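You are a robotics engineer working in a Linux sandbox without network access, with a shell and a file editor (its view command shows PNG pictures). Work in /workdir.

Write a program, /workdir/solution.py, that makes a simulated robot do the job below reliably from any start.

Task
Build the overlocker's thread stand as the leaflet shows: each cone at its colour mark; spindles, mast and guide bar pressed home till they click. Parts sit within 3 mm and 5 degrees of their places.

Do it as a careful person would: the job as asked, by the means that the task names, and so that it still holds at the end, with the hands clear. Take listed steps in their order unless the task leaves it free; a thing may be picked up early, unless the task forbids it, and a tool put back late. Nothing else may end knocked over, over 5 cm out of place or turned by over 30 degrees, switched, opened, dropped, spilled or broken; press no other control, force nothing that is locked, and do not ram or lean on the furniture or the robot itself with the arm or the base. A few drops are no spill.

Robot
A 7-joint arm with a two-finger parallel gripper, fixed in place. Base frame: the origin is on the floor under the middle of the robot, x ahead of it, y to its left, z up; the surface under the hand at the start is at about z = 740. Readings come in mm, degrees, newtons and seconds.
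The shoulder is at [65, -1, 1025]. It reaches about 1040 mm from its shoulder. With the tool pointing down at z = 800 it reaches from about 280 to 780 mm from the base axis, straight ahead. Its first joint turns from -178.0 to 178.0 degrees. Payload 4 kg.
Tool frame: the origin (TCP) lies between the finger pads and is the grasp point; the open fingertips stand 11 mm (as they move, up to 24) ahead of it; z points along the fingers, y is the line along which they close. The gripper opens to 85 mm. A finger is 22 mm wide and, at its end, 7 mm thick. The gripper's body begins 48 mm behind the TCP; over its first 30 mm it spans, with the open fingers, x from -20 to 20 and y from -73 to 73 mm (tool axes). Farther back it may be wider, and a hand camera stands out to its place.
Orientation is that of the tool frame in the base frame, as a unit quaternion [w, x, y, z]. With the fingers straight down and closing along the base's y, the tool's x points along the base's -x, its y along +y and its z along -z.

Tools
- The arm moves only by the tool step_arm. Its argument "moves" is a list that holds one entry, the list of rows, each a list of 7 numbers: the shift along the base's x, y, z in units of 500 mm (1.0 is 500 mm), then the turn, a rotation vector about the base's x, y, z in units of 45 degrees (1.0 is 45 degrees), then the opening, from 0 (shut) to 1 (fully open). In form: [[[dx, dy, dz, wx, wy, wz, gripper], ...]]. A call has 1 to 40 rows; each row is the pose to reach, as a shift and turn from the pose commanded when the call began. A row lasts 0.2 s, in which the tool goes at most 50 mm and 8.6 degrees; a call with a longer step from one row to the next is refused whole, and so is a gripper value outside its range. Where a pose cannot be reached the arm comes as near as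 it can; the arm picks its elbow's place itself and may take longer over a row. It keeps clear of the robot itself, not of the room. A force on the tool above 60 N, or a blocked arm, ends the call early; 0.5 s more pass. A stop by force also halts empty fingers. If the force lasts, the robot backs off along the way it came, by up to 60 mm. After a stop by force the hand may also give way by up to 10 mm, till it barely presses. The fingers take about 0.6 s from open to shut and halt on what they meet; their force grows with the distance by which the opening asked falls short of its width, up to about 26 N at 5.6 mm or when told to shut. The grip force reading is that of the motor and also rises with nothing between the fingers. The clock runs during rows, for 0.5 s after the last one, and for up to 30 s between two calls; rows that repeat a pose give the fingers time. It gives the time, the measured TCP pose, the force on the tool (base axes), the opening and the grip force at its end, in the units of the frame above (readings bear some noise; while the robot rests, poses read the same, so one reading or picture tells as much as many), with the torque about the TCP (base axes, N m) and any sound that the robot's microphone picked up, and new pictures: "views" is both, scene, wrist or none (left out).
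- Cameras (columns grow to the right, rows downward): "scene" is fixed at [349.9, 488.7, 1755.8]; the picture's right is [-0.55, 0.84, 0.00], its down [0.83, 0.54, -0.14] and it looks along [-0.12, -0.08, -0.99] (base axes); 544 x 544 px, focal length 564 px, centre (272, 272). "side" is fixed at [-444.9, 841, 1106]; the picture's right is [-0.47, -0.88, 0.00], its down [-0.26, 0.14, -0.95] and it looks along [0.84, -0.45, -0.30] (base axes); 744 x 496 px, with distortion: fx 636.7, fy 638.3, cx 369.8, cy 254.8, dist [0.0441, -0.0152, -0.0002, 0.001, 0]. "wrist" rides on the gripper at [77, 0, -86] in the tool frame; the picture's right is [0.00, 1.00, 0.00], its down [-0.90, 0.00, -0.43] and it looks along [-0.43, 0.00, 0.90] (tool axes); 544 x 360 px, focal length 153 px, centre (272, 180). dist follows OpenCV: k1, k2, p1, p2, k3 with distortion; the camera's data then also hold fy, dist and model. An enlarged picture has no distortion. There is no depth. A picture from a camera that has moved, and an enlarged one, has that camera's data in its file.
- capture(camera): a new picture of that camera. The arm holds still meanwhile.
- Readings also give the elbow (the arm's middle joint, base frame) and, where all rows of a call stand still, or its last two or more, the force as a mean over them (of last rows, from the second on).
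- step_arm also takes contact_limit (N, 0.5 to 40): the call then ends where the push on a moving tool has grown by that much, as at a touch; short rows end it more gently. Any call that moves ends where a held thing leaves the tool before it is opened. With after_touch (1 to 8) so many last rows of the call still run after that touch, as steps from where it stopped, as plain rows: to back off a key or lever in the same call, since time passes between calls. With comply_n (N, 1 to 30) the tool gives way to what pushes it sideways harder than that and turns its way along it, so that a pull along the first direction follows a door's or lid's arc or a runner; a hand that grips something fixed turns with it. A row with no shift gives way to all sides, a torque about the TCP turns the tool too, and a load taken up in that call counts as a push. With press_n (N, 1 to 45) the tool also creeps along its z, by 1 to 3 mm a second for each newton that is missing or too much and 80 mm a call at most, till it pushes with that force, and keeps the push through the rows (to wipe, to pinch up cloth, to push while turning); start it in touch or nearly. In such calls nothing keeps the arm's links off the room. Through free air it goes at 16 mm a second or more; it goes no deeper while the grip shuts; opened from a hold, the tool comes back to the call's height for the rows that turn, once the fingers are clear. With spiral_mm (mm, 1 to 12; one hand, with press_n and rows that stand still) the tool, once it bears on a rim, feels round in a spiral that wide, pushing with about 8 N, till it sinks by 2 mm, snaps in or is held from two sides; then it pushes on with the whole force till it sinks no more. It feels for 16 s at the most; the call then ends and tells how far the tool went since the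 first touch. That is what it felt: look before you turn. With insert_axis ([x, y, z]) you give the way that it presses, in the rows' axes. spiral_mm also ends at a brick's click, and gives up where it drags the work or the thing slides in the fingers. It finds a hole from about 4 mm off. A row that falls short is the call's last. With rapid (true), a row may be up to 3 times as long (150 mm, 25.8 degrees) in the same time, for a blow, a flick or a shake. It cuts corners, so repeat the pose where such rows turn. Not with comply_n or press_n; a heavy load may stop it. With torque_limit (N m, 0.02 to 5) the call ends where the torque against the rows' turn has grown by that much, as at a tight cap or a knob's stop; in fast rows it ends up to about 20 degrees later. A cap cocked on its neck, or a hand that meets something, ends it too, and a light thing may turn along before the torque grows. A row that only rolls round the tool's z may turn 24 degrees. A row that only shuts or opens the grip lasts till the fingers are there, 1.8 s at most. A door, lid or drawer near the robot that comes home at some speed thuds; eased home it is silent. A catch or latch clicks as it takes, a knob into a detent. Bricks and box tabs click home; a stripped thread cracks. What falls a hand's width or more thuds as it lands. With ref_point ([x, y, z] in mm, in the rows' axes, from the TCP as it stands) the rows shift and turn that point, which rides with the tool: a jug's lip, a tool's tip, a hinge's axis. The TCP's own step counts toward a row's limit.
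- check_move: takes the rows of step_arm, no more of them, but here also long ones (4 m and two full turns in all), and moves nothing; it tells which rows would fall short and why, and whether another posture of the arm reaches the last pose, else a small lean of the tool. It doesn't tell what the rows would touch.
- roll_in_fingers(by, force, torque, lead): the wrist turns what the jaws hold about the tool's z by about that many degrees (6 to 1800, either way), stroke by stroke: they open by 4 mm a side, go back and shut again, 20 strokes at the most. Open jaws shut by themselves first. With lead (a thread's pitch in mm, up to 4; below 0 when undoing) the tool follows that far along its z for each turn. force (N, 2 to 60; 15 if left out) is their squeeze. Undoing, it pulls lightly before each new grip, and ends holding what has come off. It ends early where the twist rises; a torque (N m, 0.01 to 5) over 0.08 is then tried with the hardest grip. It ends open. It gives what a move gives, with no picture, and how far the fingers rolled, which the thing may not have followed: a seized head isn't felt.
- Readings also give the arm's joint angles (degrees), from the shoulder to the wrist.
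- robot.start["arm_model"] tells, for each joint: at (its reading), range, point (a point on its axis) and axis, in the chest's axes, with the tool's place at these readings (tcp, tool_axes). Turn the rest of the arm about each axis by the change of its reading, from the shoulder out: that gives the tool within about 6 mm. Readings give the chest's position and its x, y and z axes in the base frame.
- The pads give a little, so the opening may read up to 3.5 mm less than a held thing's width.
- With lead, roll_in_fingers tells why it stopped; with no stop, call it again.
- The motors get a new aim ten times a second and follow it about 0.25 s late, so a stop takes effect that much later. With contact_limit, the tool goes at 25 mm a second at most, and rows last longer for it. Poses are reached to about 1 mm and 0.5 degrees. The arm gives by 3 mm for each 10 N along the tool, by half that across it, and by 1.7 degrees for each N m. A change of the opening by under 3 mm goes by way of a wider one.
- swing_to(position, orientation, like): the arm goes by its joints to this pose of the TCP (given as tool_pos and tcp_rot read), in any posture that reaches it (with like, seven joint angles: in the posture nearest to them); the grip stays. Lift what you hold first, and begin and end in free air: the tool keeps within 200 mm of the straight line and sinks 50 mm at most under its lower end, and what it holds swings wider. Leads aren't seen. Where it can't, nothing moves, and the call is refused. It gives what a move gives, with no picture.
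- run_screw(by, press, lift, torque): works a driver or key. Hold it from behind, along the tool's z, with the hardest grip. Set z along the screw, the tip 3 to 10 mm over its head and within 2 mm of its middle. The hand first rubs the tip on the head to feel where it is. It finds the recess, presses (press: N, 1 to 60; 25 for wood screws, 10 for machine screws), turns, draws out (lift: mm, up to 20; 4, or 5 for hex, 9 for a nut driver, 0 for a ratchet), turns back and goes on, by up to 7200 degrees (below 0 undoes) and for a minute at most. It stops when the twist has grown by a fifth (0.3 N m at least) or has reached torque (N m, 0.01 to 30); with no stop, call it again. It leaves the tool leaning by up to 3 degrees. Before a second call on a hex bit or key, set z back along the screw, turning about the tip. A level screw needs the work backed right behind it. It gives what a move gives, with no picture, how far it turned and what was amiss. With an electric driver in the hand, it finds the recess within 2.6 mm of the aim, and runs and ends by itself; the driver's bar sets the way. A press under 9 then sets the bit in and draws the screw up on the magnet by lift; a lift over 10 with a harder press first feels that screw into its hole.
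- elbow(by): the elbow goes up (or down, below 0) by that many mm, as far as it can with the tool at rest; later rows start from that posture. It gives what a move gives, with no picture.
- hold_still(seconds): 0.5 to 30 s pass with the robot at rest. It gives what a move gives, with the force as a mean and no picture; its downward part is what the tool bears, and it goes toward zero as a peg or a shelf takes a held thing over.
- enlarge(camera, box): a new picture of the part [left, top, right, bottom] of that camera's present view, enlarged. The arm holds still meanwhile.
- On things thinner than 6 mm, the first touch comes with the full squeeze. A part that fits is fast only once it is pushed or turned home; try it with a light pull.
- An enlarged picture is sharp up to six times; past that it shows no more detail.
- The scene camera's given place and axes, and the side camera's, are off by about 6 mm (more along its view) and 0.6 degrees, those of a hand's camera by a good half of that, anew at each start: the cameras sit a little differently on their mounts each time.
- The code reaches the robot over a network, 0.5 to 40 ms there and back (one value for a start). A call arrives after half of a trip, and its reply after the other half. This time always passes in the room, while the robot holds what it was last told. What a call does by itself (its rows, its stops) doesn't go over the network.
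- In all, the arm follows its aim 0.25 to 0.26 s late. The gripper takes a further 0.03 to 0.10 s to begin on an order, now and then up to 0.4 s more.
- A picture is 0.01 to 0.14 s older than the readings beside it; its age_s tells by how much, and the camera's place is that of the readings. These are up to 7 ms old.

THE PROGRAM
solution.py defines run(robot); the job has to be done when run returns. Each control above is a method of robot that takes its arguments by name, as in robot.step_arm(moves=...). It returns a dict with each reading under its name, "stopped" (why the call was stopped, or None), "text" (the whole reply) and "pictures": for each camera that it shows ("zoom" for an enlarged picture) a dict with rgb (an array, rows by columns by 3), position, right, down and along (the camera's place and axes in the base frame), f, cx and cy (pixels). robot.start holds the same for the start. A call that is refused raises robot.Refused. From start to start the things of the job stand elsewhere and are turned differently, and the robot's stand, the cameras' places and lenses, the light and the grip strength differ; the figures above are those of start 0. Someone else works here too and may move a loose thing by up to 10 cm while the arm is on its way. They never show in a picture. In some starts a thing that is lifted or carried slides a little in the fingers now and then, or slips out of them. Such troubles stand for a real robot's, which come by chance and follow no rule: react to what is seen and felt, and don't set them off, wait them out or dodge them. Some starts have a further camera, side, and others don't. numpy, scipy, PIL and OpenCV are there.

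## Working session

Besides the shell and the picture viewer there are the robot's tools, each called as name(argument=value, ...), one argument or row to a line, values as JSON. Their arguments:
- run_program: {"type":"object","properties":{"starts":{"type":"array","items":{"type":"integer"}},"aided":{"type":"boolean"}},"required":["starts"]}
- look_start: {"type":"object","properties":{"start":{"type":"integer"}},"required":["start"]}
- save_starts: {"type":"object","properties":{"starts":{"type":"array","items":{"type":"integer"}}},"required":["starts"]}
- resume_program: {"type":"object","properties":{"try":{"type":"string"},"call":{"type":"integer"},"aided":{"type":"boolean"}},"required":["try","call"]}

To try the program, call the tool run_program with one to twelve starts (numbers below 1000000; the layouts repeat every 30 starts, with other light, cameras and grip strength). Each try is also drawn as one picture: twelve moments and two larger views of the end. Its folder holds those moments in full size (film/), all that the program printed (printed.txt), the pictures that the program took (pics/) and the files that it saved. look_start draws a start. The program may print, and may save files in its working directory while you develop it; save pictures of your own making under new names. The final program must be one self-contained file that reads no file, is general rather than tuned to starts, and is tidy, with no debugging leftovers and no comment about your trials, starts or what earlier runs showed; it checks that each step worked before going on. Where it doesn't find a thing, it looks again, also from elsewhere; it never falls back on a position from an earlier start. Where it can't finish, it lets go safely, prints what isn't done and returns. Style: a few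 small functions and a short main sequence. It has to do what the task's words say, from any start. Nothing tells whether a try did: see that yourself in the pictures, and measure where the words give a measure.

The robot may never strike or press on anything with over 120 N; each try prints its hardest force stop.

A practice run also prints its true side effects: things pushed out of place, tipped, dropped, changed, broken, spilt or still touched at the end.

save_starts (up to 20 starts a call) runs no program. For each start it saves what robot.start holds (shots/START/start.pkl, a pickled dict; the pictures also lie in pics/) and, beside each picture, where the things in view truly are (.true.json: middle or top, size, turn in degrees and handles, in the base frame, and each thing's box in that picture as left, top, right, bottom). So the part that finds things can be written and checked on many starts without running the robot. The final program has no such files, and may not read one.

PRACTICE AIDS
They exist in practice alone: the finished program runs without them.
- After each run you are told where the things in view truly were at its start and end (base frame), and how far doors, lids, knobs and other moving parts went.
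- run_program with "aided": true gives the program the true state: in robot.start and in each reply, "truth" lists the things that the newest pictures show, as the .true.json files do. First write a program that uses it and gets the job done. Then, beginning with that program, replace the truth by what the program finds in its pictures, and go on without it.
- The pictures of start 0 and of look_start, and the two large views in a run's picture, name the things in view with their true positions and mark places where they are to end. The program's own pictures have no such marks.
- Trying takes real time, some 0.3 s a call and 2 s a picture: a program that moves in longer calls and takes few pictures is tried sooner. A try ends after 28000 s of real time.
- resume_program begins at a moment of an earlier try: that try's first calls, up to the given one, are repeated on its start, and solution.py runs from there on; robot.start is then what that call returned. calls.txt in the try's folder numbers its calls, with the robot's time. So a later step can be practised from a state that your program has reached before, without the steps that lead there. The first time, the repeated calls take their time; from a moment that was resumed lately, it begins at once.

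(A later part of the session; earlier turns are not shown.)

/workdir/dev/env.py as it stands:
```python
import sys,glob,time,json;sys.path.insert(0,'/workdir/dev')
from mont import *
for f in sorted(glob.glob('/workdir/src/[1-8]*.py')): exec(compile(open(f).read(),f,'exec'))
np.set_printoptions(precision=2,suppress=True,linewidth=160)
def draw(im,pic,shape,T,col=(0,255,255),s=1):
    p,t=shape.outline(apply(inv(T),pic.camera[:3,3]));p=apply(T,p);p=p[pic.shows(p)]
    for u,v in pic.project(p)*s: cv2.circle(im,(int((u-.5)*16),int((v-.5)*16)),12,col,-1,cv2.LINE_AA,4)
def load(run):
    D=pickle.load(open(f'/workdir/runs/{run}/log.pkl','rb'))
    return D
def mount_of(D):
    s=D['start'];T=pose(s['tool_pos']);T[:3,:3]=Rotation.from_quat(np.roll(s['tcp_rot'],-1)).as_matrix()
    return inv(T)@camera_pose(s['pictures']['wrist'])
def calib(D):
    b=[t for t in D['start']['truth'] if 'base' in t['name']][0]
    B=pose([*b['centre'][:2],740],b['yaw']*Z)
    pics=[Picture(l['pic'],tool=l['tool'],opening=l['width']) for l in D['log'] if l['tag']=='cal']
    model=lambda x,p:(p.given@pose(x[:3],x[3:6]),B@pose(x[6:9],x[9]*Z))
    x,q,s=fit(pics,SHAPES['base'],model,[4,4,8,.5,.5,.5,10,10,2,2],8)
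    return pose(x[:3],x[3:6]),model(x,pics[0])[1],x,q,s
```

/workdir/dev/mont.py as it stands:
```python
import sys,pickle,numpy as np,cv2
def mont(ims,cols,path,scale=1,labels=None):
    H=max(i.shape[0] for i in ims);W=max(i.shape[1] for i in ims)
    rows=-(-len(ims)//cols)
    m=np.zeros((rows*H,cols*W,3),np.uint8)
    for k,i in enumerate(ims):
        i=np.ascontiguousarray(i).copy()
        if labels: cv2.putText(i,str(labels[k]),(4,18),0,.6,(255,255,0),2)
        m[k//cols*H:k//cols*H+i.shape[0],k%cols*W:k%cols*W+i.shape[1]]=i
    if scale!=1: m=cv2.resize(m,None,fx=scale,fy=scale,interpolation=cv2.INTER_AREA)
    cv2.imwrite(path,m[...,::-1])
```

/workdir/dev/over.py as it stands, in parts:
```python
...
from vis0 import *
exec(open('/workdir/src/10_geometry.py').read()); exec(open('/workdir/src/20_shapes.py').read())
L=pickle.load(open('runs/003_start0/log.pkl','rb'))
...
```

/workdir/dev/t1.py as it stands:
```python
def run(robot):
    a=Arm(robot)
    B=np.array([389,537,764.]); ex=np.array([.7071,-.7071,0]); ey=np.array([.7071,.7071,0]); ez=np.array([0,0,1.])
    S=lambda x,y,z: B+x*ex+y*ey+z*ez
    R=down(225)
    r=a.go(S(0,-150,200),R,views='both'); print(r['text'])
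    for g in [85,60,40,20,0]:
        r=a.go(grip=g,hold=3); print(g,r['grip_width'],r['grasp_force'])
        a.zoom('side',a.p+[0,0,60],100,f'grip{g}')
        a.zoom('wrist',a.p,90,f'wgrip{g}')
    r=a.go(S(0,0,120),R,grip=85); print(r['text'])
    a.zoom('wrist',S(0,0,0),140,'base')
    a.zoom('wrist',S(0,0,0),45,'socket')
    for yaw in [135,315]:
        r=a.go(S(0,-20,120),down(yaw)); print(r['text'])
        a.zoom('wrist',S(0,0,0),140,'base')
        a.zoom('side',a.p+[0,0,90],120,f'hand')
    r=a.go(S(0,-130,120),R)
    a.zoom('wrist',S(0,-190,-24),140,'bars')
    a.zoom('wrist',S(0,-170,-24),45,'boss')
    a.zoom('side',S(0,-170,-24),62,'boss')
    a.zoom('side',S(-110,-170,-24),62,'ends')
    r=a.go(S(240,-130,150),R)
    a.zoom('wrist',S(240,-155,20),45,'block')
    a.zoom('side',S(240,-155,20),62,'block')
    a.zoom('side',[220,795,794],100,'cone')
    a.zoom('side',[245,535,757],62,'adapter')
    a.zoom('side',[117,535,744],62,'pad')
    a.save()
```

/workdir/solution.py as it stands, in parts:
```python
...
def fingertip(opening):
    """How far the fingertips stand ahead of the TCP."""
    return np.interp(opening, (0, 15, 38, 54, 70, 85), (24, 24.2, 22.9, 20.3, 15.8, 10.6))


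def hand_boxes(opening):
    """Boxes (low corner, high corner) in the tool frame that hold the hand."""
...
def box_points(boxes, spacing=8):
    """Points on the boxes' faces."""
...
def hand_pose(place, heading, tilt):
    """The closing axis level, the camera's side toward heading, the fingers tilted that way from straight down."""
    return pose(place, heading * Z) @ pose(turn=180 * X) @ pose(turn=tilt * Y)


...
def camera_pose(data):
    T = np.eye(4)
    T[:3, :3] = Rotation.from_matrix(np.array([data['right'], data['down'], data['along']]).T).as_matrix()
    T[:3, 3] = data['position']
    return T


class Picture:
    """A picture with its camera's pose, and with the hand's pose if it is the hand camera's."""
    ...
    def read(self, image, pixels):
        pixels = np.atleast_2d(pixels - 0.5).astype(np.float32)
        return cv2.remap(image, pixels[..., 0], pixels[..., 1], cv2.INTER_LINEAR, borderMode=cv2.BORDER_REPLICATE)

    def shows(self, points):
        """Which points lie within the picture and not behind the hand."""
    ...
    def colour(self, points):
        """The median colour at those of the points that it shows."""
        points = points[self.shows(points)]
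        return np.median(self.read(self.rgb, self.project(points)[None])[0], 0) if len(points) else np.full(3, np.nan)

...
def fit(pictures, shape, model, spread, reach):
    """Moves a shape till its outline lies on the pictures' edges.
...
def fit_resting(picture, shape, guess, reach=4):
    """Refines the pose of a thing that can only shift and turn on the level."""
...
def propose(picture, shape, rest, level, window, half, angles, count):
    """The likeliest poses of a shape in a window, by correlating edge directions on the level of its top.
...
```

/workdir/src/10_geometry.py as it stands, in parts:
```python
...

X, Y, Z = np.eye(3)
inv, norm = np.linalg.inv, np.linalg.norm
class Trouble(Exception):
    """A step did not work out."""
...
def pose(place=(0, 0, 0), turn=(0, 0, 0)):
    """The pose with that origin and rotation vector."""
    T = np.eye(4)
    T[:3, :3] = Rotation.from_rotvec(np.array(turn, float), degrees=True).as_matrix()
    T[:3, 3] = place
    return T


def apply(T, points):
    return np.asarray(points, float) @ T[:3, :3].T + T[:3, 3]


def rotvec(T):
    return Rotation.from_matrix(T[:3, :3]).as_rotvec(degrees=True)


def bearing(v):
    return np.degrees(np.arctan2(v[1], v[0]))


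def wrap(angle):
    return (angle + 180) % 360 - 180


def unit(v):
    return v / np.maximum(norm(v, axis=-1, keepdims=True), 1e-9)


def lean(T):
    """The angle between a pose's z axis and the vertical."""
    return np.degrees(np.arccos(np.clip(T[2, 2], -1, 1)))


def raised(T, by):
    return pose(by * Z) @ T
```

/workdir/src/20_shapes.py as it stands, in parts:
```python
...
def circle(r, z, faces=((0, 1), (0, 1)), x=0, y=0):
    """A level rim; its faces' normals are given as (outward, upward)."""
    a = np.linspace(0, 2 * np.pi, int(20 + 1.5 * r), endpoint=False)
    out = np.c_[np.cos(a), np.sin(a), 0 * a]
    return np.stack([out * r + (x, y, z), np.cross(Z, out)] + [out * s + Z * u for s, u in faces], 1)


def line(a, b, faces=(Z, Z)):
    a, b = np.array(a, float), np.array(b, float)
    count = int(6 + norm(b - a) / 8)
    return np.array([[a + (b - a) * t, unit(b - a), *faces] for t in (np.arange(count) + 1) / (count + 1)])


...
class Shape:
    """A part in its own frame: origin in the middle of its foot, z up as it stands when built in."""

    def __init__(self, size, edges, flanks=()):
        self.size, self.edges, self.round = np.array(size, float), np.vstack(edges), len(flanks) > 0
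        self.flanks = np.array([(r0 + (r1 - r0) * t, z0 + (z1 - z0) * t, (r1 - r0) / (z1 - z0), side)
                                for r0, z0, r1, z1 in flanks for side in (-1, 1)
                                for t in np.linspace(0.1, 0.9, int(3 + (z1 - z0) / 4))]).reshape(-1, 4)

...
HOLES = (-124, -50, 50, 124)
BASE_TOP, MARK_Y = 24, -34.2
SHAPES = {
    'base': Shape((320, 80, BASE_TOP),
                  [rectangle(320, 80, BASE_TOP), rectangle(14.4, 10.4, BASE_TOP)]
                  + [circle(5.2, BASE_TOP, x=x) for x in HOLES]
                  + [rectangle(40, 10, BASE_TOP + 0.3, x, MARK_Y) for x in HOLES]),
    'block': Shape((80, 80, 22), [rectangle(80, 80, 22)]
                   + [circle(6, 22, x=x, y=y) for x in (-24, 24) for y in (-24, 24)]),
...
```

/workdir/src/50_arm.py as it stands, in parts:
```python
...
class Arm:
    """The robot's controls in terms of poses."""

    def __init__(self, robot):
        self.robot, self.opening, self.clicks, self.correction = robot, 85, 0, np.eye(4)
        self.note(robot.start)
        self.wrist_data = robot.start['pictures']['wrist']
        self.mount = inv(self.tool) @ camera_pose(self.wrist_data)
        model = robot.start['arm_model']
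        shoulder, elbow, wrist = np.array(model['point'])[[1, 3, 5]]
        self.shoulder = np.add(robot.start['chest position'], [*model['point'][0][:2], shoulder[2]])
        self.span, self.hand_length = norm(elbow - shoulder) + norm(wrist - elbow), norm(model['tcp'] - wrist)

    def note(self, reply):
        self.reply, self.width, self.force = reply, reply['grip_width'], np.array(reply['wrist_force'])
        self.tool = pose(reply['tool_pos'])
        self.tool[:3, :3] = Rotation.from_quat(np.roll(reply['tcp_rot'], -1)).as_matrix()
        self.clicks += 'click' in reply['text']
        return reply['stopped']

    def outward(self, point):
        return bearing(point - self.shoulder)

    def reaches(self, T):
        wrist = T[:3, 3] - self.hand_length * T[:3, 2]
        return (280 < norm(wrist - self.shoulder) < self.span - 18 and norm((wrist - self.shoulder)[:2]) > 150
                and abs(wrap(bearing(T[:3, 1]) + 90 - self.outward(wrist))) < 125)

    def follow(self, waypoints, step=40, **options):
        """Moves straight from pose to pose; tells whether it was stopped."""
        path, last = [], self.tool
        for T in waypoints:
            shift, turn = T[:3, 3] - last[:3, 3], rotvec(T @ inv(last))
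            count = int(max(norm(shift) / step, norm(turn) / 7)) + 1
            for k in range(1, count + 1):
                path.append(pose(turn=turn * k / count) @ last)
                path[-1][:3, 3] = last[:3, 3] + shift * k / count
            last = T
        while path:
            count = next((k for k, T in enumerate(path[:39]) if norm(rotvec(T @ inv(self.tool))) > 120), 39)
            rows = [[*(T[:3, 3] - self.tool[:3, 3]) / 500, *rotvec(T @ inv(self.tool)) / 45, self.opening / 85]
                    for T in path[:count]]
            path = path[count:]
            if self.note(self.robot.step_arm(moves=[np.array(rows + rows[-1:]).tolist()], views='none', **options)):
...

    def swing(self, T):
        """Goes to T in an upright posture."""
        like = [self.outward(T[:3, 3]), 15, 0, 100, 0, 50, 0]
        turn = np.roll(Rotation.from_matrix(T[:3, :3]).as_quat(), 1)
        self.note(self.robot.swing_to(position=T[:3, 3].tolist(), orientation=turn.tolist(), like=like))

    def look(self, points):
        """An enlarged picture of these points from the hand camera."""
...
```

View /workdir/pics/b.png

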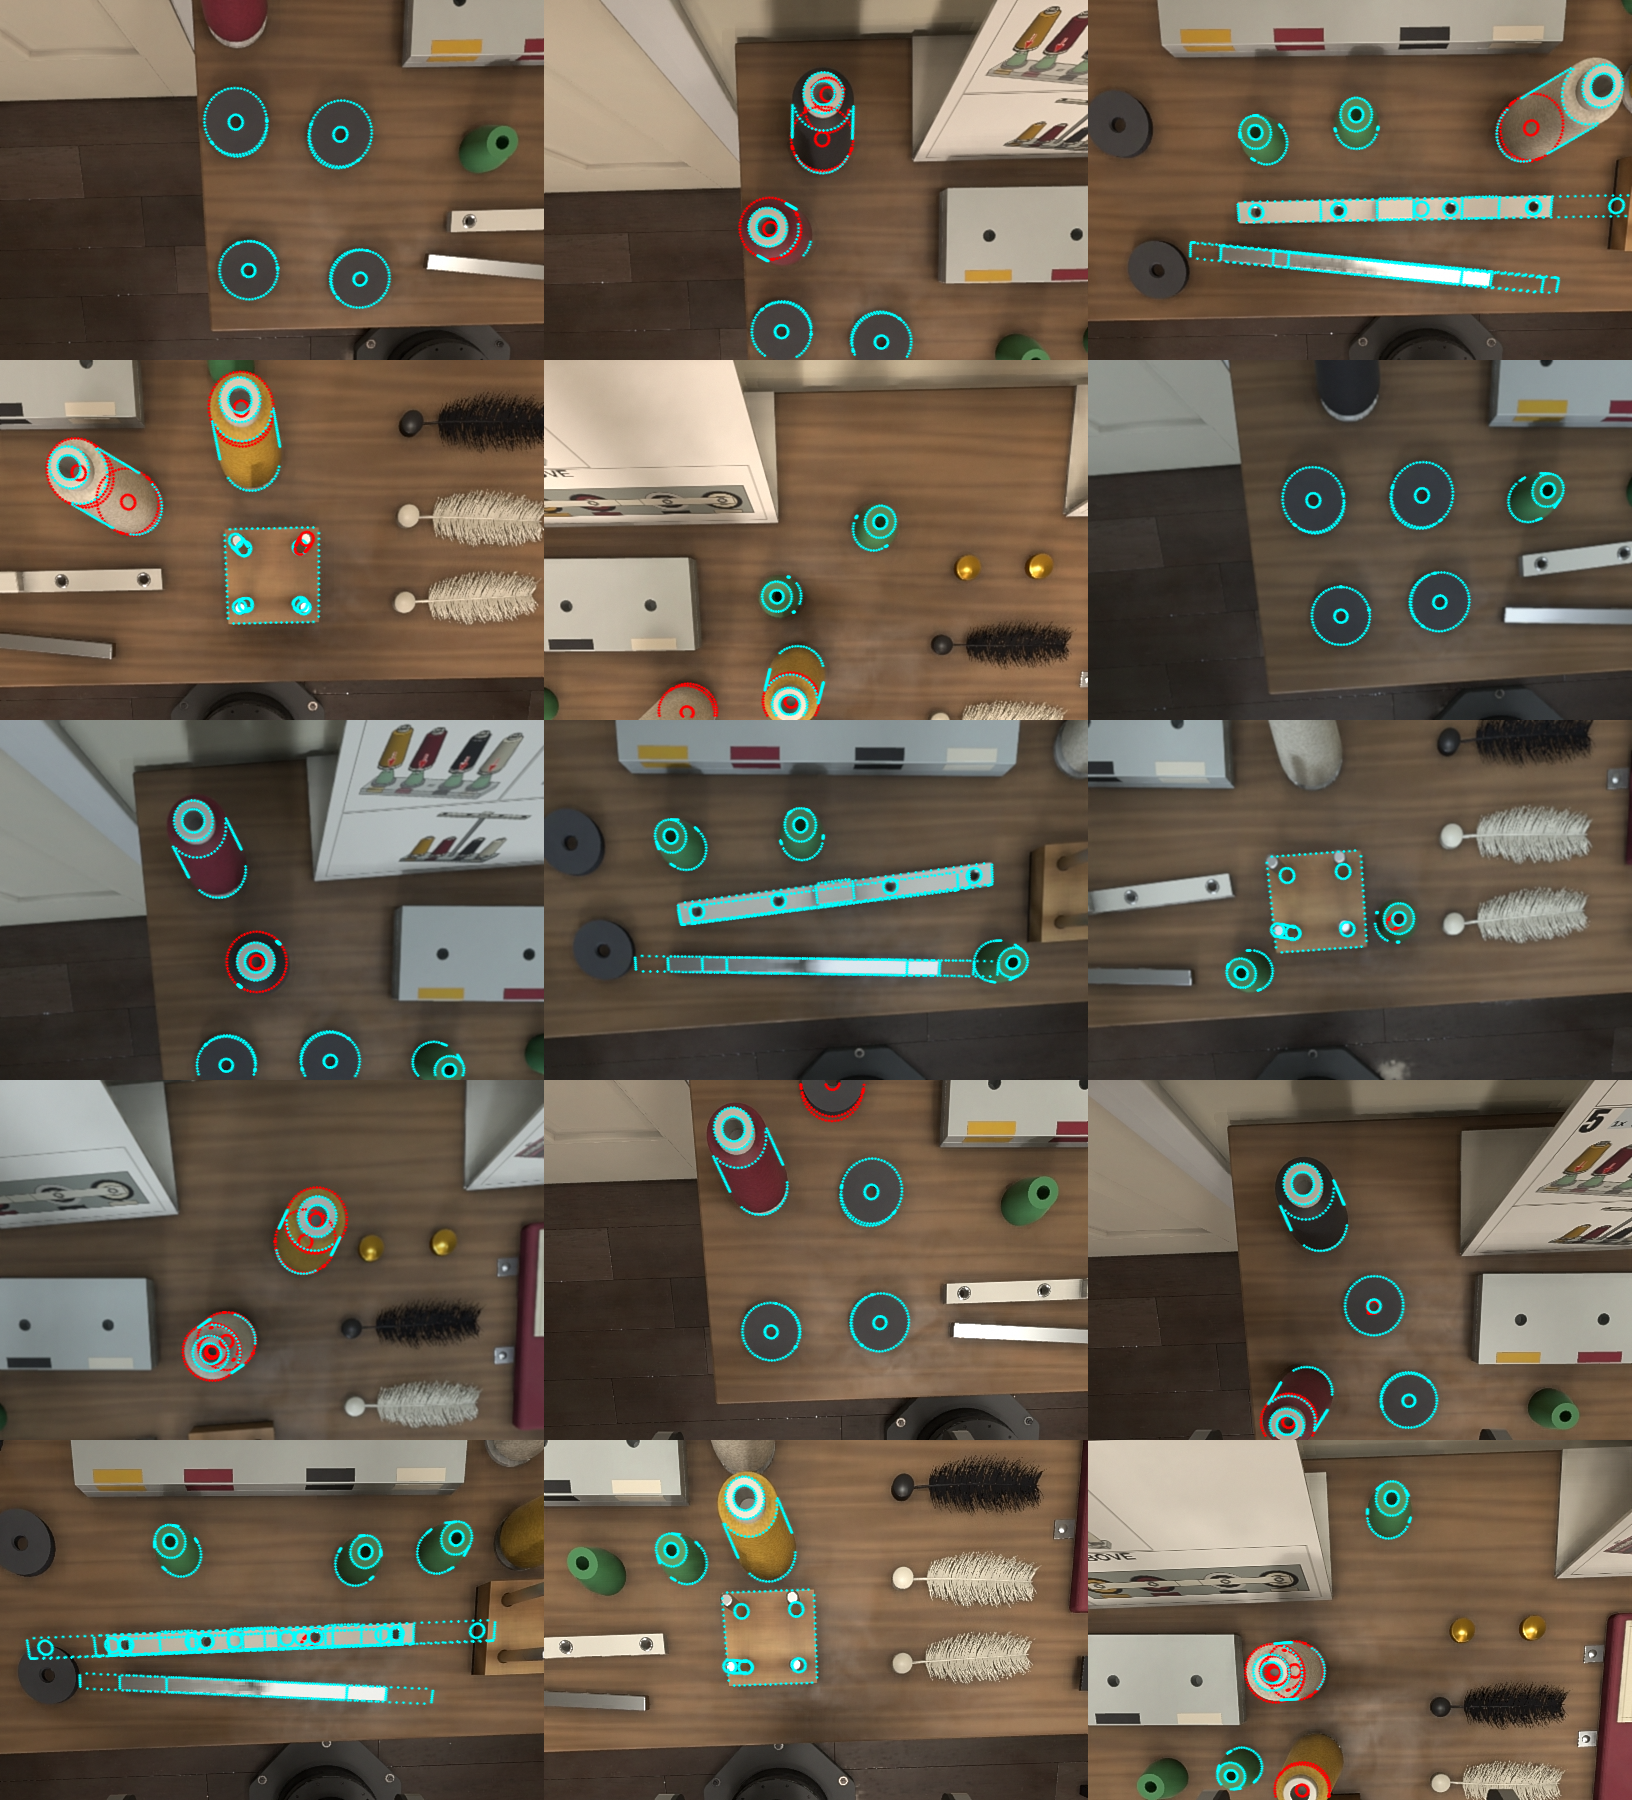

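```bash
cd /workdir; python3 - <<'E'
s=open('src/20_shapes.py').read()
s=s.replace("""    'block': Shape""","""    'leaflet': Shape((427, 3, 298), [line(a, b, (-Y, -Y)) for a, b in itertools.pairwise(
        ((-213.5, 0, 298), (-213.5, 0, 0), (213.5, 0, 0), (213.5, 0, 298)))]),
    'block': Shape""")
open('src/20_shapes.py','w').write(s)
s=open('src/50_arm.py').read()
a=s.index("    def __init__");b=s.index("    def swing")
s=s[:a]+'''    def __init__(self, robot):
        self.robot, self.opening, self.clicks, self.correction = robot, 85, 0, np.eye(4)
        self.note(robot.start)
        self.wrist_data = robot.start['pictures']['wrist']
        self.mount = inv(self.tool) @ camera_pose(self.wrist_data)
        model = robot.start['arm_model']
        shoulder, elbow, wrist = np.array(model['point'])[[1, 3, 5]]
        self.shoulder = np.add(robot.start['chest position'], [*model['point'][0][:2], shoulder[2]])
        self.links = norm(elbow - shoulder), norm(wrist - elbow), norm(model['tcp'] - wrist)

    def note(self, reply, aim=None):
        """Takes in a reply's readings, and the pose that is now commanded if that is known."""
        self.reply, self.width, self.force = reply, reply['grip_width'], np.array(reply['wrist_force'])
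        self.tool = pose(reply['tool_pos'])
        self.tool[:3, :3] = Rotation.from_quat(np.roll(reply['tcp_rot'], -1)).as_matrix()
        self.aim = self.tool if aim is None or reply['stopped'] or 'out of reach' in reply['text'] else aim
        self.clicks += 'click' in reply['text']
        return bool(reply['stopped'])

    def outward(self, point):
        return bearing(point - self.shoulder)

    def reaches(self, T, bend=15):
        """Whether the arm gets to T with its elbow up and its wrist bent down by at least that much."""
        upper, fore, hand = self.links
        way = T[:3, 3] - hand * T[:3, 2] - self.shoulder
        length, out = norm(way), unit(way * (1, 1, 0))
        if not (280 < length < upper + fore - 18 and way @ out > 150):
            return False
        drop = np.arccos((fore ** 2 + length ** 2 - upper ** 2) / (2 * fore * length)) - np.arcsin(way[2] / length)
        return (T[:3, 2] @ (-out * np.sin(drop) - Z * np.cos(drop)) > np.sin(np.radians(bend))
                and abs(wrap(bearing(T[:3, 1]) + 90 - bearing(out))) < 120)

    def follow(self, waypoints, step=40, **options):
        """Moves straight from pose to pose; tells whether it was stopped."""
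        path, last = [], self.aim
        for T in waypoints:
            shift, turn = T[:3, 3] - last[:3, 3], rotvec(T @ inv(last))
            count = int(max(norm(shift) / step, norm(turn) / 7)) + 1
            for k in range(1, count + 1):
                path.append(pose(turn=turn * k / count) @ last)
                path[-1][:3, 3] = last[:3, 3] + shift * k / count
            last = T
        while path:
            count = next((k for k, T in enumerate(path[:39]) if norm(rotvec(T @ inv(self.aim))) > 150), 39)
            chunk, path = path[:count], path[count:]
            rows = [[*(T[:3, 3] - self.aim[:3, 3]) / 500, *rotvec(T @ inv(self.aim)) / 45, self.opening / 85]
                    for T in chunk + chunk[-1:]]
            if self.note(self.robot.step_arm(moves=[np.array(rows).tolist()], views='none', **options), chunk[-1]):
                return True
        return False

    def settle(self, T):
        """Goes the short way to T, and takes out what is then left between it and the measured pose."""
        for _ in range(3):
            self.follow([T @ inv(self.tool) @ self.aim])
            if norm(T[:3, 3] - self.tool[:3, 3]) < 0.3 and norm(rotvec(T @ inv(self.tool))) < 0.2:
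                return

    def grip(self, opening):
        self.opening = float(np.clip(opening, 0, 85))
        self.follow([self.aim] * 3)

'''+s[b:]
open('src/50_arm.py','w').write(s)
E
cat > src/60_bench.py <<'E'
# ---------------------------------------------------------------- what is where

def lying(radius, roll=0, pitch=0):
    return pose(radius * Z) @ pose(turn=(90 + pitch) * X) @ pose(turn=roll * Z)


# How each kind rests on the table: (pose, level of its clearest edges, turns to try).
RESTS = {
    'base': [(pose(), BASE_TOP, np.arange(0, 360, 2))],
    'block': [(pose(), 22, np.arange(0, 90, 5))],
    'pad': [(pose(), 8, [0])],
    'adapter': [(pose(), 34, [0])],
    'cone': [(pose(), 108, [0])],
    'mast': [(lying(5), 10, np.arange(0, 180, 1.5))],
    'bar': [(pose(), 10, np.arange(0, 180, 1.5))],
}
# Where a kind's colour is read, and the range of (brightness, red over green, blue over green) it lies in.
TINTS = {
    'base': (line((-150, 20, 24), (150, 20, 24)), (-9, -9, -9), (9, 9, 9)),
    'block': (circle(12, 22), (-1.2, 0.1, -0.7), (0.5, 0.5, -0.1)),
    'spindle': (circle(2, 74), (-1.2, -0.12, -0.12), (1, 0.12, 0.2)),
    'pad': (circle(17, 8), (-1.7, -0.12, -0.06), (-0.4, 0.12, 0.2)),
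    'adapter': (circle(9, 34), (-1.5, -1.2, -0.9), (0.3, -0.2, -0.12)),
    'cone': (circle(9.5, 108), (-0.7, -0.12, -0.17), (1, 0.15, 0.12)),
    'mast': (line((0, 5, 0), (0, 5, 250)), (-1.6, -0.2, -0.25), (1, 0.2, 0.25)),
    'bar': (line((-110, 0, 10), (110, 0, 10)), (-0.5, -0.12, -0.17), (1, 0.15, 0.12)),
}
WALL_BEHIND_LEAFLET, LEAFLET_LEAN = 100, 12.8


@dataclass(eq=False)
class Thing:
    kind: str
    place: np.ndarray
    quality: float = 1
    colour: int = None
    built: bool = False

    @property
    def shape(self):
        return SHAPES[self.kind]

    @property
    def middle(self):
        return apply(self.place, self.shape.size[2] / 2 * Z)

    @property
    def top(self):
        return apply(self.place, self.shape.corners())[:, 2].max()

    def gap(self, points):
        """How far points are from the column under this thing's top; height counts threefold."""
        size = self.shape.size
        if self.shape.round and lean(self.place) < 20:
            radius = size[0] / 2
            if self.kind == 'cone':
                radius = np.interp(points[:, 2] - self.place[2, 3], (10, 99, 101), (26.3, 19.5, 12.3))
            beside = norm((points - self.middle)[:, :2], axis=1) - radius
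        else:
            level = abs(self.place[2, :3]) < 0.7
            beside = (abs((points - self.middle) @ self.place[:3, :3]) - size / 2)[:, level].max(1)
        return np.maximum(beside, 3 * (points[:, 2] - self.top))


class Bench:
    """What stands on the table, and the ways to look at it and to move over it."""

    def __init__(self, arm):
        self.arm, self.things, self.white, self.marks = arm, [], None, None
        self.base = self.room = self.held = self.hold = None

    def of(self, kind, built=False):
        return [thing for thing in self.things if thing.kind == kind and thing.built == built]

    def tint(self, picture, points):
        """(brightness, red over green, blue over green) as logarithms, against the base's colour."""
        r, g, b = np.log((picture.colour(points) + 1) / self.white)
        return np.array([(r + g + b) / 3, r - g, b - g])

    def room_gap(self, points):
        """How far points are from the table, the leaflet and the wall."""
        x, y, z = apply(inv(self.room), points).T
        leaflet = np.max([z * np.tan(np.radians(LEAFLET_LEAN)) - y, abs(x) - 215, z - 300], axis=0)
        return np.min([3 * z, leaflet, WALL_BEHIND_LEAFLET - y], axis=0)

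    def clearance(self, points, skip=None):
        near = [t for t in self.things if t is not skip and t is not self.held
                and norm((t.middle - points[0])[:2]) < 250 + max(t.shape.size[:2]) / 2]
        return min([self.room_gap(points).min()] + [thing.gap(points).min() for thing in near])

    # ---- moving

    def safe_height(self, *tools):
        """The TCP's height at which the hand and its load pass over everything."""
        hang = [27]
        if self.held:
            hang += [T[2, 3] - apply(T @ self.hold, self.held.shape.corners())[:, 2].min() for T in tools]
        return max([self.room[2, 3] + 108] + [t.top for t in self.things if t is not self.held]) + max(hang) + 18

    def travel(self, goal):
        """Up, over by a lane well in front of the leaflet, and down to the goal."""
        start = self.arm.aim
        height = self.safe_height(start, goal)
        up, over = (raised(T, max(0, height - T[2, 3])) for T in (start, goal))
        way = [up, over, goal]
        if norm(over[:3, 3] - up[:3, 3]) > 100 or norm(rotvec(goal @ inv(start))) > 30:
            lane = [pose(-self.room[:3, 1] * max(0, apply(inv(self.room), T[:3, 3])[1] + 110)) @ T for T in (up, over)]
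            out = bearing(self.room[:3, 1])
            heading = out + np.mean([wrap(bearing(T[:3, 1]) + 90 - out) for T in lane])
            tilt = np.mean([np.degrees(np.arctan2(T[2, 0], -T[2, 2])) for T in lane])
            way[1:1] = lane[0], hand_pose((lane[0] + lane[1])[:3, 3] / 2, heading, tilt), lane[1]
        way = [T for before, T in zip([start] + way, way) if abs(T - before).max() > 1e-3]
        if self.arm.follow(way):
            raise Trouble('the arm met something on its way')

    def go_look(self, point, distance, turn=0, tilts=(15, 20, 10, 25, 5, 30, 35, 40)):
        """Brings the hand camera to that distance from a point, with a free view of it."""
        hand = box_points(hand_boxes(self.arm.opening), 20)
        for extra, side, tilt in itertools.product((0, 40, 80, 120), (0, 30, -30, 60, -60), tilts):
            T = hand_pose((0, 0, 0), bearing(self.room[:3, 1]) + turn + side, tilt)
            T[:3, 3] = point - apply(T, self.arm.mount[:3, 3] + unit(np.array([-0.15, 0, 1])) * (distance + extra))
            if (self.arm.reaches(T) and self.arm.reaches(raised(T, max(0, self.safe_height(T) - T[2, 3])))
                    and self.clearance(apply(T, hand)) > 25):
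                return self.travel(T)
        raise Trouble('no view of that spot is within reach')

    # ---- looking

    def recognise(self, picture, kind, guess, least=0.62):
        """The thing of that kind near a guessed pose, if outline and colour agree."""
        place, quality, shown = fit_resting(picture, SHAPES[kind], guess)
        spot, low, high = TINTS[kind]
        tint = self.tint(picture, apply(place, spot[:, 0]))
        if quality < least or shown < 0.7 or not np.all((low < tint) & (tint < high)):
            return None
        thing = Thing(kind, place, quality)
        if kind == 'cone':
            thread = self.tint(picture, apply(place, circle(16, 99)[:, 0]))
            thing.colour = int(np.argmin(norm(self.marks - thread, axis=1)))
        return thing

    def scan(self, spot, kinds, distance=360, turn=0, half=(190, 160)):
        """Looks at the table round a spot, and brings what is known of these kinds there up to date."""
        window = pose((*spot[:2], self.room[2, 3]), rotvec(self.room))
        self.go_look(window[:3, 3], distance, turn)
        picture = self.arm.look(apply(window, circle(half[1], 0)[:, 0]))
        found = []
        for kind in kinds:
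            for rest, level, angles in RESTS[kind]:
                guesses = propose(picture, SHAPES[kind], rest, level, window, half, angles, 6)
                found += filter(None, (self.recognise(picture, kind, guess) for guess in guesses))
        kept = [t for t in self.things if t.built or t.kind not in kinds + ('spindle',) * ('block' in kinds)]
        known = [t for t in self.things if t not in kept]
        for thing in sorted(found, key=lambda t: (list(TINTS).index(t.kind) == 3, t.kind == 'mast', -t.quality)):
            if self.is_free(thing, kept):
                kept.append(thing)
                if thing.kind == 'block':
                    kept += self.spindles_in(picture, thing)
        for thing in known:
            corners = apply(thing.place, thing.shape.corners())
            looked_at = picture.shows(corners).all() and (abs(apply(inv(window), thing.middle)[:2]) < half).all()
            if not looked_at and self.is_free(thing, kept):
                kept.append(thing)
        self.things = kept

    def is_free(self, thing, others):
        """Whether a thing could be where it seems to be, beside the others."""
        core = apply(thing.place, thing.shape.corners() * (0.6, 0.6, 1))
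        core = np.vstack([core, thing.middle]) * (1, 1, 0) + (self.room[2, 3] + 1) * Z
        rivals = [t for t in others if {t.kind, thing.kind} != {'spindle', 'block'}]
        twin = thing.kind in ('block', 'mast', 'bar', 'cone') and any(
            (t.kind, t.colour) == (thing.kind, thing.colour) for t in others)
        return not twin and self.room_gap(core).min() > 0 and all(t.gap(core).min() > 0 for t in rivals)

    def spindles_in(self, picture, block):
        spot, low, high = TINTS['spindle']
        places = [block.place @ pose((x, y, 4)) for x in (-24, 24) for y in (-24, 24)]
        tints = [self.tint(picture, apply(place, spot[:, 0])) for place in places]
        return [Thing('spindle', place) for place, tint in zip(places, tints) if np.all((low < tint) & (tint < high))]

    def survey(self, kinds, turn=0):
        for x, y in ((-270, -30), (-270, -220), (0, -230), (270, -220), (270, -30)):
            self.scan(apply(self.room, (x, y, 0)), kinds, turn=turn)

    def move_base(self, place):
        for thing in self.things:
            if thing.built and thing is not self.base:
                thing.place = place @ inv(self.base.place) @ thing.place
        self.base.place = place


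def best_base(picture, window, half):
    """The best match for the base in a window, and its quality."""
    shape = SHAPES['base']
    fits = [fit_resting(picture, shape, guess, 6) for guess in propose(picture, shape, *RESTS['base'][0][:2], window,
                                                                     half, RESTS['base'][0][2], 3)]
    return max(((place, quality * shown) for place, quality, shown in fits), key=lambda f: f[1], default=(None, 0))


def spot_base(arm):
    """The base's rough pose, from the scene camera; the arm moves aside if it is in the way."""
    for side in (0, -35, 70, -105):
        if side:
            out = arm.outward(arm.tool[:3, 3]) + side
            arm.swing(hand_pose(apply(pose(arm.shoulder + 60 * Z, out * Z), 380 * X), out, 10))
        picture = Picture(arm.robot.capture(camera='scene')['pictures']['scene'])
        eye, along = picture.camera[:3, 3], picture.camera[:3, 2]
        window = pose(eye + along * (TABLE - eye[2]) / along[2])
        place, quality = best_base(picture, window, (400, 400))
        if quality > 0.55:
            return place
    raise Trouble('the base is not to be seen')


def set_up(arm):
    """Finds base and leaflet, calibrates the hand camera on the base, and reads the colour marks."""
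    bench, shape = Bench(arm), SHAPES['base']
    base = spot_base(arm)
    bench.room = base @ pose(45 * Y)
    arm.swing(hand_pose(apply(base, (0, -200, 280)), bearing(base[:3, 1]), 20))
    arm.grip(85)
    bench.go_look(apply(base, (0, 0, 0)), 380)
    overview = arm.look(apply(base, [(-260, -90, 0), (260, -90, 0), (-260, 130, 150), (260, 130, 150)]))
    base, quality = best_base(overview, base, (120, 120))
    if quality < 0.35:
        raise Trouble('the hand camera does not find the base')
    pictures = [overview]
    for turn, tilts, distance in ((0, (5, 10, 15, 20), 260), (65, (25,), 240), (-65, (25,), 240), (0, (30, 25), 220)):
        bench.go_look(apply(base, BASE_TOP * Z), distance, turn, tilts)
        pictures.append(arm.look(apply(base, shape.corners() * 1.1)))
    x, quality, _ = fit(pictures, shape, lambda x, p: (p.given @ pose(x[:3], x[3:6]), base @ pose(x[6:9], x[9] * Z)),
                        (4, 4, 8, 0.5, 0.5, 0.5, 10, 10, 1, 2), 10)
    if quality < 0.7:
        raise Trouble('the hand camera could not be calibrated')
    arm.correction, base = pose(x[:3], x[3:6]), base @ pose(x[6:9], x[9] * Z)
    overview.camera = overview.given @ arm.correction
    bench.base = Thing('base', base, built=True)
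    bench.things.append(bench.base)
    bench.white = overview.colour(apply(base, TINTS['base'][0][:, 0]))
    bench.marks = np.array([bench.tint(overview, apply(base, circle(3, BASE_TOP, x=x, y=MARK_Y)[:, 0])) for x in HOLES])
    leaning = pose(3 * Z, -LEAFLET_LEAN * X)
    fits = [fit_resting(overview, SHAPES['leaflet'], base @ pose((x, y, 0), turn * Z) @ leaning, 12)
            for x in (-20, 0, 20) for y in (50, 70, 90) for turn in (-3, 3)]
    leaflet, quality, _ = max(fits, key=lambda f: f[1])
    if quality > 0.6:
        bench.room = leaflet @ inv(leaning)
    return bench


E
sed -i 's/^X, Y, Z = np.eye(3)/TABLE = 740\nX, Y, Z = np.eye(3)/' src/10_geometry.py
cat > src/70_steps.py <<'E'
# ---------------------------------------------------------------- picking and placing

@dataclass
class Handling:
    width: float        # between the fingers
    grip_at: float      # the fingertips' lowest point over the part's foot, as it stands
    depth: float        # how far up the finger pads the grip's middle lies
    seat: float         # its foot's height over the table when it is home
    entry: float        # its foot's height where it first meets what takes it
    clicks: bool


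SPINDLE_TOP = 80
HANDLING = {
    'spindle': Handling(10, 48, 13, 6, BASE_TOP, True),
    'pad': Handling(54, 1.5, 6.5, BASE_TOP, SPINDLE_TOP, False),
    'adapter': Handling(38, 2, 9, BASE_TOP + 8, SPINDLE_TOP, False),
    'cone': Handling(41, 76, 13, BASE_TOP + 8, SPINDLE_TOP, False),
    'mast': Handling(14, 190, 0, 6, BASE_TOP, True),
    'bar': Handling(32, 11.3, 7, 245, 256, True),
}
JAW_ROOM = 14


def grasp_pose(point, low, depth, width, heading, tilt):
    """The tool's pose with the fingertips' lowest corner at height low and the pads centred on a point's vertical."""
    t = np.radians(abs(tilt)) + 1e-6
    inset = (min(depth / np.tan(t), 22 / np.cos(t) - depth * np.tan(t)) - depth * np.tan(t)) / 2
    side = 1 if tilt >= 0 else -1
    T = hand_pose((*point[:2], low), heading, tilt) @ pose((11 * side, 0, -fingertip(width)))
    return pose(-side * inset * np.cross(Z, T[:3, 1])) @ T


def grasps(bench, thing):
    """Ways to take a thing: (tool pose, the thing's pose as it is meant to be taken, dislike)."""
    how, place = HANDLING[thing.kind], thing.place
    out = bench.arm.outward(thing.middle)
    if lean(place) < 45:
        headings = out + np.arange(-105, 106, 15)
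        if thing.kind == 'bar':
            headings = bearing(place[:3, 1]) + np.array([0, 180])
        for heading, tilt in itertools.product(headings, (10, 15, 20, 25, 30, 35, 40)):
            T = grasp_pose(thing.middle, place[2, 3] + how.grip_at, how.depth, how.width, heading, tilt)
            yield T, pose(place[:3, 3], (heading - 90) * Z), 0.12 * abs(tilt - 20) + 0.03 * abs(wrap(heading - out))
    else:
        flipped = place @ pose(thing.shape.size[2] * Z, 180 * Y)
        for place in (place, flipped):
            T = grasp_pose(apply(place, how.grip_at * Z), bench.room[2, 3] + 1.5, 5, how.width,
                           bearing(place[:3, 2]), -30)
            yield T, place @ pose(turn=180 * Z * (place[2, 1] > 0)), 0


def placings(bench, thing, hold, slot):
    """The tool's poses with a part home at its slot, with the clearance of each, the best first."""
    how, arm = HANDLING[thing.kind], bench.arm
    hand = box_points(hand_boxes(how.width + JAW_ROOM / 2))
    options = []
    for turn in np.arange(-90, 91, 15) if thing.shape.round else [0]:
        target = bench.base.place @ pose((slot, 0, how.seat), turn * Z)
        T = target @ inv(hold)
        high = raised(T, max(how.entry - how.seat + 15, bench.safe_height() - T[2, 3] - 27 + norm(hold[:3, 3])))
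        bend = 15 if lean(T) > 130 else -60
        if arm.reaches(T, bend) and arm.reaches(high, bend):
            room = bench.clearance(apply(T, hand), thing)
            options.append((min(room, 12) - 0.02 * abs(turn), room, turn))
    return max(options, default=(-99, -99, 0))


def plan(bench, thing, slot):
    """The grasp that leaves most room, both where the part is and where it goes."""
    how, arm = HANDLING[thing.kind], bench.arm
    hand = box_points(hand_boxes(how.width + JAW_ROOM))
    options, at_stand = [], {}
    for T, place, dislike in grasps(bench, thing):
        hold = inv(T) @ place
        high = raised(T, bench.safe_height() - T[2, 3] - 27 + norm(hold[:3, 3]))
        if arm.reaches(T) and arm.reaches(high):
            key = tuple(hold.round(1).flat)
            if key not in at_stand:
                at_stand[key] = placings(bench, thing, hold, slot)
            room = bench.clearance(apply(T, hand), thing)
            if min(room, at_stand[key][1]) > 0:
                options.append((min(room, 12) + at_stand[key][0] - dislike, room, T, hold, at_stand[key][2]))
    if not options:
        raise Trouble(f'the hand has no room to take the {thing.kind}')
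    return max(options, key=lambda option: option[0])[1:]


def pick(bench, thing, slot):
    """Takes up a part; returns how it will be turned at the stand."""
    arm, how = bench.arm, HANDLING[thing.kind]
    room, T, hold, turn = plan(bench, thing, slot)
    arm.opening = how.width + JAW_ROOM + 10
    bench.travel(raised(T, thing.top - T[2, 3] + 27 + 25))
    guide = bench.of('block')[0] if thing.kind == 'spindle' else thing
    seen = bench.recognise(arm.look(apply(guide.place, guide.shape.corners() * 1.2)), guide.kind, guide.place, 0.5)
    print('  pick', thing.kind, 'room', round(room, 1), 'tilt', round(180 - lean(T)), 'turn', turn, seen and (round(seen.quality, 2), (seen.middle - guide.middle).round(1)))
    if seen:
        T = seen.place @ inv(guide.place) @ T
    arm.opening = how.width + JAW_ROOM
    arm.settle(raised(T, thing.top - T[2, 3] + 27 + 5))
    if arm.follow([raised(arm.aim, T[2, 3] - arm.tool[2, 3])], contact_limit=6):
        raise Trouble(f'the fingers met something beside the {thing.kind}')
    arm.settle(T)
    arm.grip(0)
    print('  gripped', arm.width, arm.force, arm.reply['grasp_force'])
    if abs(arm.width - how.width + 1) > 4:
        raise Trouble(f'the fingers missed the {thing.kind}')
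    bench.held, bench.hold = thing, inv(arm.tool) @ T @ hold
    arm.follow([raised(arm.aim, 25)], step=8)
    return turn


def measure_hold(bench):
    """Looks how the part sits in the fingers."""
    arm, thing = bench.arm, bench.held
    guess = arm.tool @ bench.hold
    picture = arm.look(apply(guess, thing.shape.corners() * (1.2, 1.2, 1)))

    def model(x, p):
        return p.camera, arm.tool @ pose(x[:3], x[3:]) @ bench.hold

    x, quality, shown = fit([picture], thing.shape, model, (3, 1, 3, 0.5, 3, 0.5), 3)
    print('  hold', x.round(2), round(quality, 2), round(shown, 2), arm.width)
    if quality > 0.5:
        bench.hold = pose(x[:3], x[3:]) @ bench.hold


def put(bench, slot, turn):
    arm, thing = bench.arm, bench.held
    how = HANDLING[thing.kind]

    def at(height):
        return bench.base.place @ pose((slot, 0, height), turn * Z) @ inv(bench.hold)

    bench.travel(at(how.entry + 8))
    picture = arm.look(apply(bench.base.place, SHAPES['base'].corners() * (0.6, 1.1, 1) + slot * 0.6 * X))
    place, quality, shown = fit_resting(picture, SHAPES['base'], bench.base.place, 2)
    print('  base', (inv(bench.base.place) @ place)[:2, 3].round(2), round(quality, 2), round(shown, 2))
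    if quality > 0.4:
        bench.move_base(place)
    measure_hold(bench)
    arm.settle(at(how.entry + 4))
    clicks = arm.clicks
    stopped = arm.follow([raised(arm.aim, how.seat - how.entry - 4 - 6)], step=4, contact_limit=6)
    print('  down', stopped, (inv(bench.base.place) @ arm.tool @ bench.hold)[:3, 3].round(1), arm.force, arm.clicks - clicks)
    if (inv(bench.base.place) @ arm.tool @ bench.hold)[2, 3] > how.entry - 3:
        arm.note(arm.robot.step_arm(moves=[[[0, 0, 0, 0, 0, 0, 0]] * 3], press_n=12, spiral_mm=4, insert_axis=[0, 0, -1], views='none'))
        print('  spiral', arm.reply['text'][-300:], (inv(bench.base.place) @ arm.tool @ bench.hold)[:3, 3].round(1))
        arm.follow([raised(arm.aim, at(how.seat - 6)[2, 3] - arm.tool[2, 3])], step=4, contact_limit=6)
    if how.clicks:
        for limit in (15, 25, 38):
            if arm.clicks > clicks:
                break
            arm.follow([raised(arm.aim, -20)], step=2, contact_limit=limit)
            print('  press', limit, (inv(bench.base.place) @ arm.tool @ bench.hold)[:3, 3].round(1), arm.force, arm.clicks - clicks)
        print(arm.reply['text'][-250:])
    arm.grip(how.width + JAW_ROOM / 2)
    thing.place, thing.built, bench.held = bench.base.place @ pose((slot, 0, how.seat)), True, None
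    arm.follow([raised(arm.aim, thing.top + 35 - arm.tool[2, 3])], step=15)


E
cat > src/90_main.py <<'E'
def run(robot):
    arm = Arm(robot)
    bench = set_up(arm)
    print((inv(bench.base.place) @ bench.room)[:3, 3].round(1), bench.base.place[:3, 3].round(2))
    bench.survey(tuple(RESTS)[1:])
    print([(t.kind, t.colour) for t in bench.things])
    for kind, slots in (('spindle', HOLES), ('pad', HOLES), ('adapter', HOLES), ('cone', HOLES), ('mast', [0]), ('bar', [0])):
        for k, slot in enumerate(slots):
            thing = next(t for t in bench.of(kind) if t.colour in (None, k))
            turn = pick(bench, thing, slot)
            put(bench, slot, turn)
    bench.go_look(bench.base.middle, 400)
E
cat > dev/hook.py <<'E'


# ---- dev hook
import pickle as _pk, sys as _sys, traceback as _tb, builtins as _bi
_LOG=[]; _OUT=open('out.txt','w'); _N=[0]
def print(*a):
    _bi.print(f'[{_N[0]}|{len(_LOG)}]',*a,file=_OUT,flush=True)
class _Rob:
    def __init__(s,r): s._r=r; s.start=r.start; s.Refused=r.Refused; s.last=None
    def __getattr__(s,n):
        f=getattr(s._r,n)
        def g(**k):
            s.last=f(**k); _N[0]+=1
            t=[l for l in s.last['text'].split('\n') if any(w in l for w in ('sound','out of reach','left the tool','thud','click','block'))]
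            if t: print('     !!',n,' / '.join(t)[:230])
            return s.last
        return g
_look=Arm.look
def _look2(self,*a,**k):
    p=_look(self,*a,**k); f=_sys._getframe(1); b=f.f_locals.get('bench') or f.f_locals.get('self')
    r=self.robot.last; pic=dict(r['pictures']['zoom']); pic['jpg']=cv2.imencode('.png',pic.pop('rgb'))[1]
    _LOG.append(dict(tag=f.f_code.co_name,call=_N[0],pic=pic,tool=self.tool,width=self.width,truth=r.get('truth'),C=self.correction,
        hold=getattr(b,'hold',None),held=getattr(getattr(b,'held',None),'kind',None),room=getattr(b,'room',None),white=getattr(b,'white',None),marks=getattr(b,'marks',None),
        things=[(t.kind,t.place,t.colour,t.built) for t in getattr(b,'things',[])]))
    return p
Arm.look=_look2
_run=run
def run(robot):
    np.set_printoptions(precision=2,suppress=True,linewidth=160)
    try: _run(_Rob(robot))
    except Exception: print(_tb.format_exc()); _bi.print('CRASH',_tb.format_exc()[-300:])
    _pk.dump(dict(log=_LOG,start=robot.start),open('log.pkl','wb'))
E
cat >> dev/env.py <<'E'
def P(l):
    d=dict(l['pic']);d['rgb']=cv2.imdecode(d['jpg'],1);l['rgb']=d['rgb']
    return Picture(d,l['C'],l['tool'],l['width'])
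def overlay(l):
    p=P(l);im=l['rgb'].copy()
    if l['held']: draw(im,p,SHAPES[l['held']],l['tool']@l['hold'],(255,0,255))
    return im
E
cat > mk.sh <<'E'
cd /workdir; cat src/*.py dev/hook.py > solution.py; python3 -m py_compile solution.py; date
E
sh mk.sh
```

```text
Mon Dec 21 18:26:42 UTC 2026
```

run_program(
  starts=[0],
  aided=true,
)

```text
start 0: the program ran to its end; ended at 642 s after 402 calls; force stops 0; side effects: none; picture: runs/006_start0/film.png
truly, at the start (base frame, mm): thread stand base middle [389.0, 537.0, 752.0], turned -45.0 degrees; felt pad middle [70.0, 614.0, 744.0], turned -149.0 degrees; cone adapter middle [245.0, 535.0, 757.0], turned 80.0 degrees; yellow thread cone middle [549.0, 294.0, 794.0], turned 109.0 degrees; felt pad middle [117.0, 535.0, 744.0], turned -119.0 degrees; cone adapter middle [412.0, 397.0, 757.0], turned 10.0 degrees; red thread cone middle [220.0, 795.0, 794.0], turned 41.0 degrees; felt pad middle [151.0, 738.0, 744.0], turned 45.0 degrees; cone adapter middle [303.0, 496.0, 757.0], turned -127.0 degrees; black thread cone middle [213.0, 693.0, 794.0], turned -118.0 degrees; felt pad middle [180.0, 610.0, 744.0], turned 147.0 degrees; cone adapter middle [425.0, 174.0, 757.0], turned -129.0 degrees; white thread cone middle [604.0, 379.0, 794.0], turned -144.0 degrees; spindle middle [415.0, 258.0, 781.0], turned 135.0 degrees; spindle middle [449.0, 292.0, 781.0], turned 135.0 degrees; spindle middle [449.0, 224.0, 781.0], turned 135.0 degrees
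truly, at the end (base frame, mm): thread stand base middle [389.0, 537.0, 752.0], turned -45.0 degrees; felt pad middle [477.0, 452.0, 778.0], turned -155.0 degrees; cone adapter middle [424.0, 411.0, 779.0], turned -170.0 degrees; yellow thread cone middle [301.0, 627.0, 826.0], turned 135.0 degrees; felt pad middle [302.0, 625.0, 768.0], turned -176.0 degrees; cone adapter middle [301.0, 626.0, 789.0], turned 30.0 degrees; red thread cone middle [220.0, 565.0, 763.0], turned 108.0 degrees; felt pad middle [354.0, 572.0, 768.0], turned 111.0 degrees; cone adapter middle [424.0, 501.0, 789.0], turned -178.0 degrees; black thread cone middle [424.0, 500.0, 826.0], turned -151.0 degrees; felt pad middle [425.0, 502.0, 768.0], turned 99.0 degrees; cone adapter middle [354.0, 572.0, 789.0], turned -172.0 degrees; white thread cone middle [405.0, 390.0, 772.0], turned -1.0 degrees; spindle middle [301.0, 625.0, 789.0], turned 145.0 degrees; spindle middle [354.0, 573.0, 789.0], turned 145.0 degrees; spindle middle [424.0, 502.0, 789.0], turned 165.0 degrees
```

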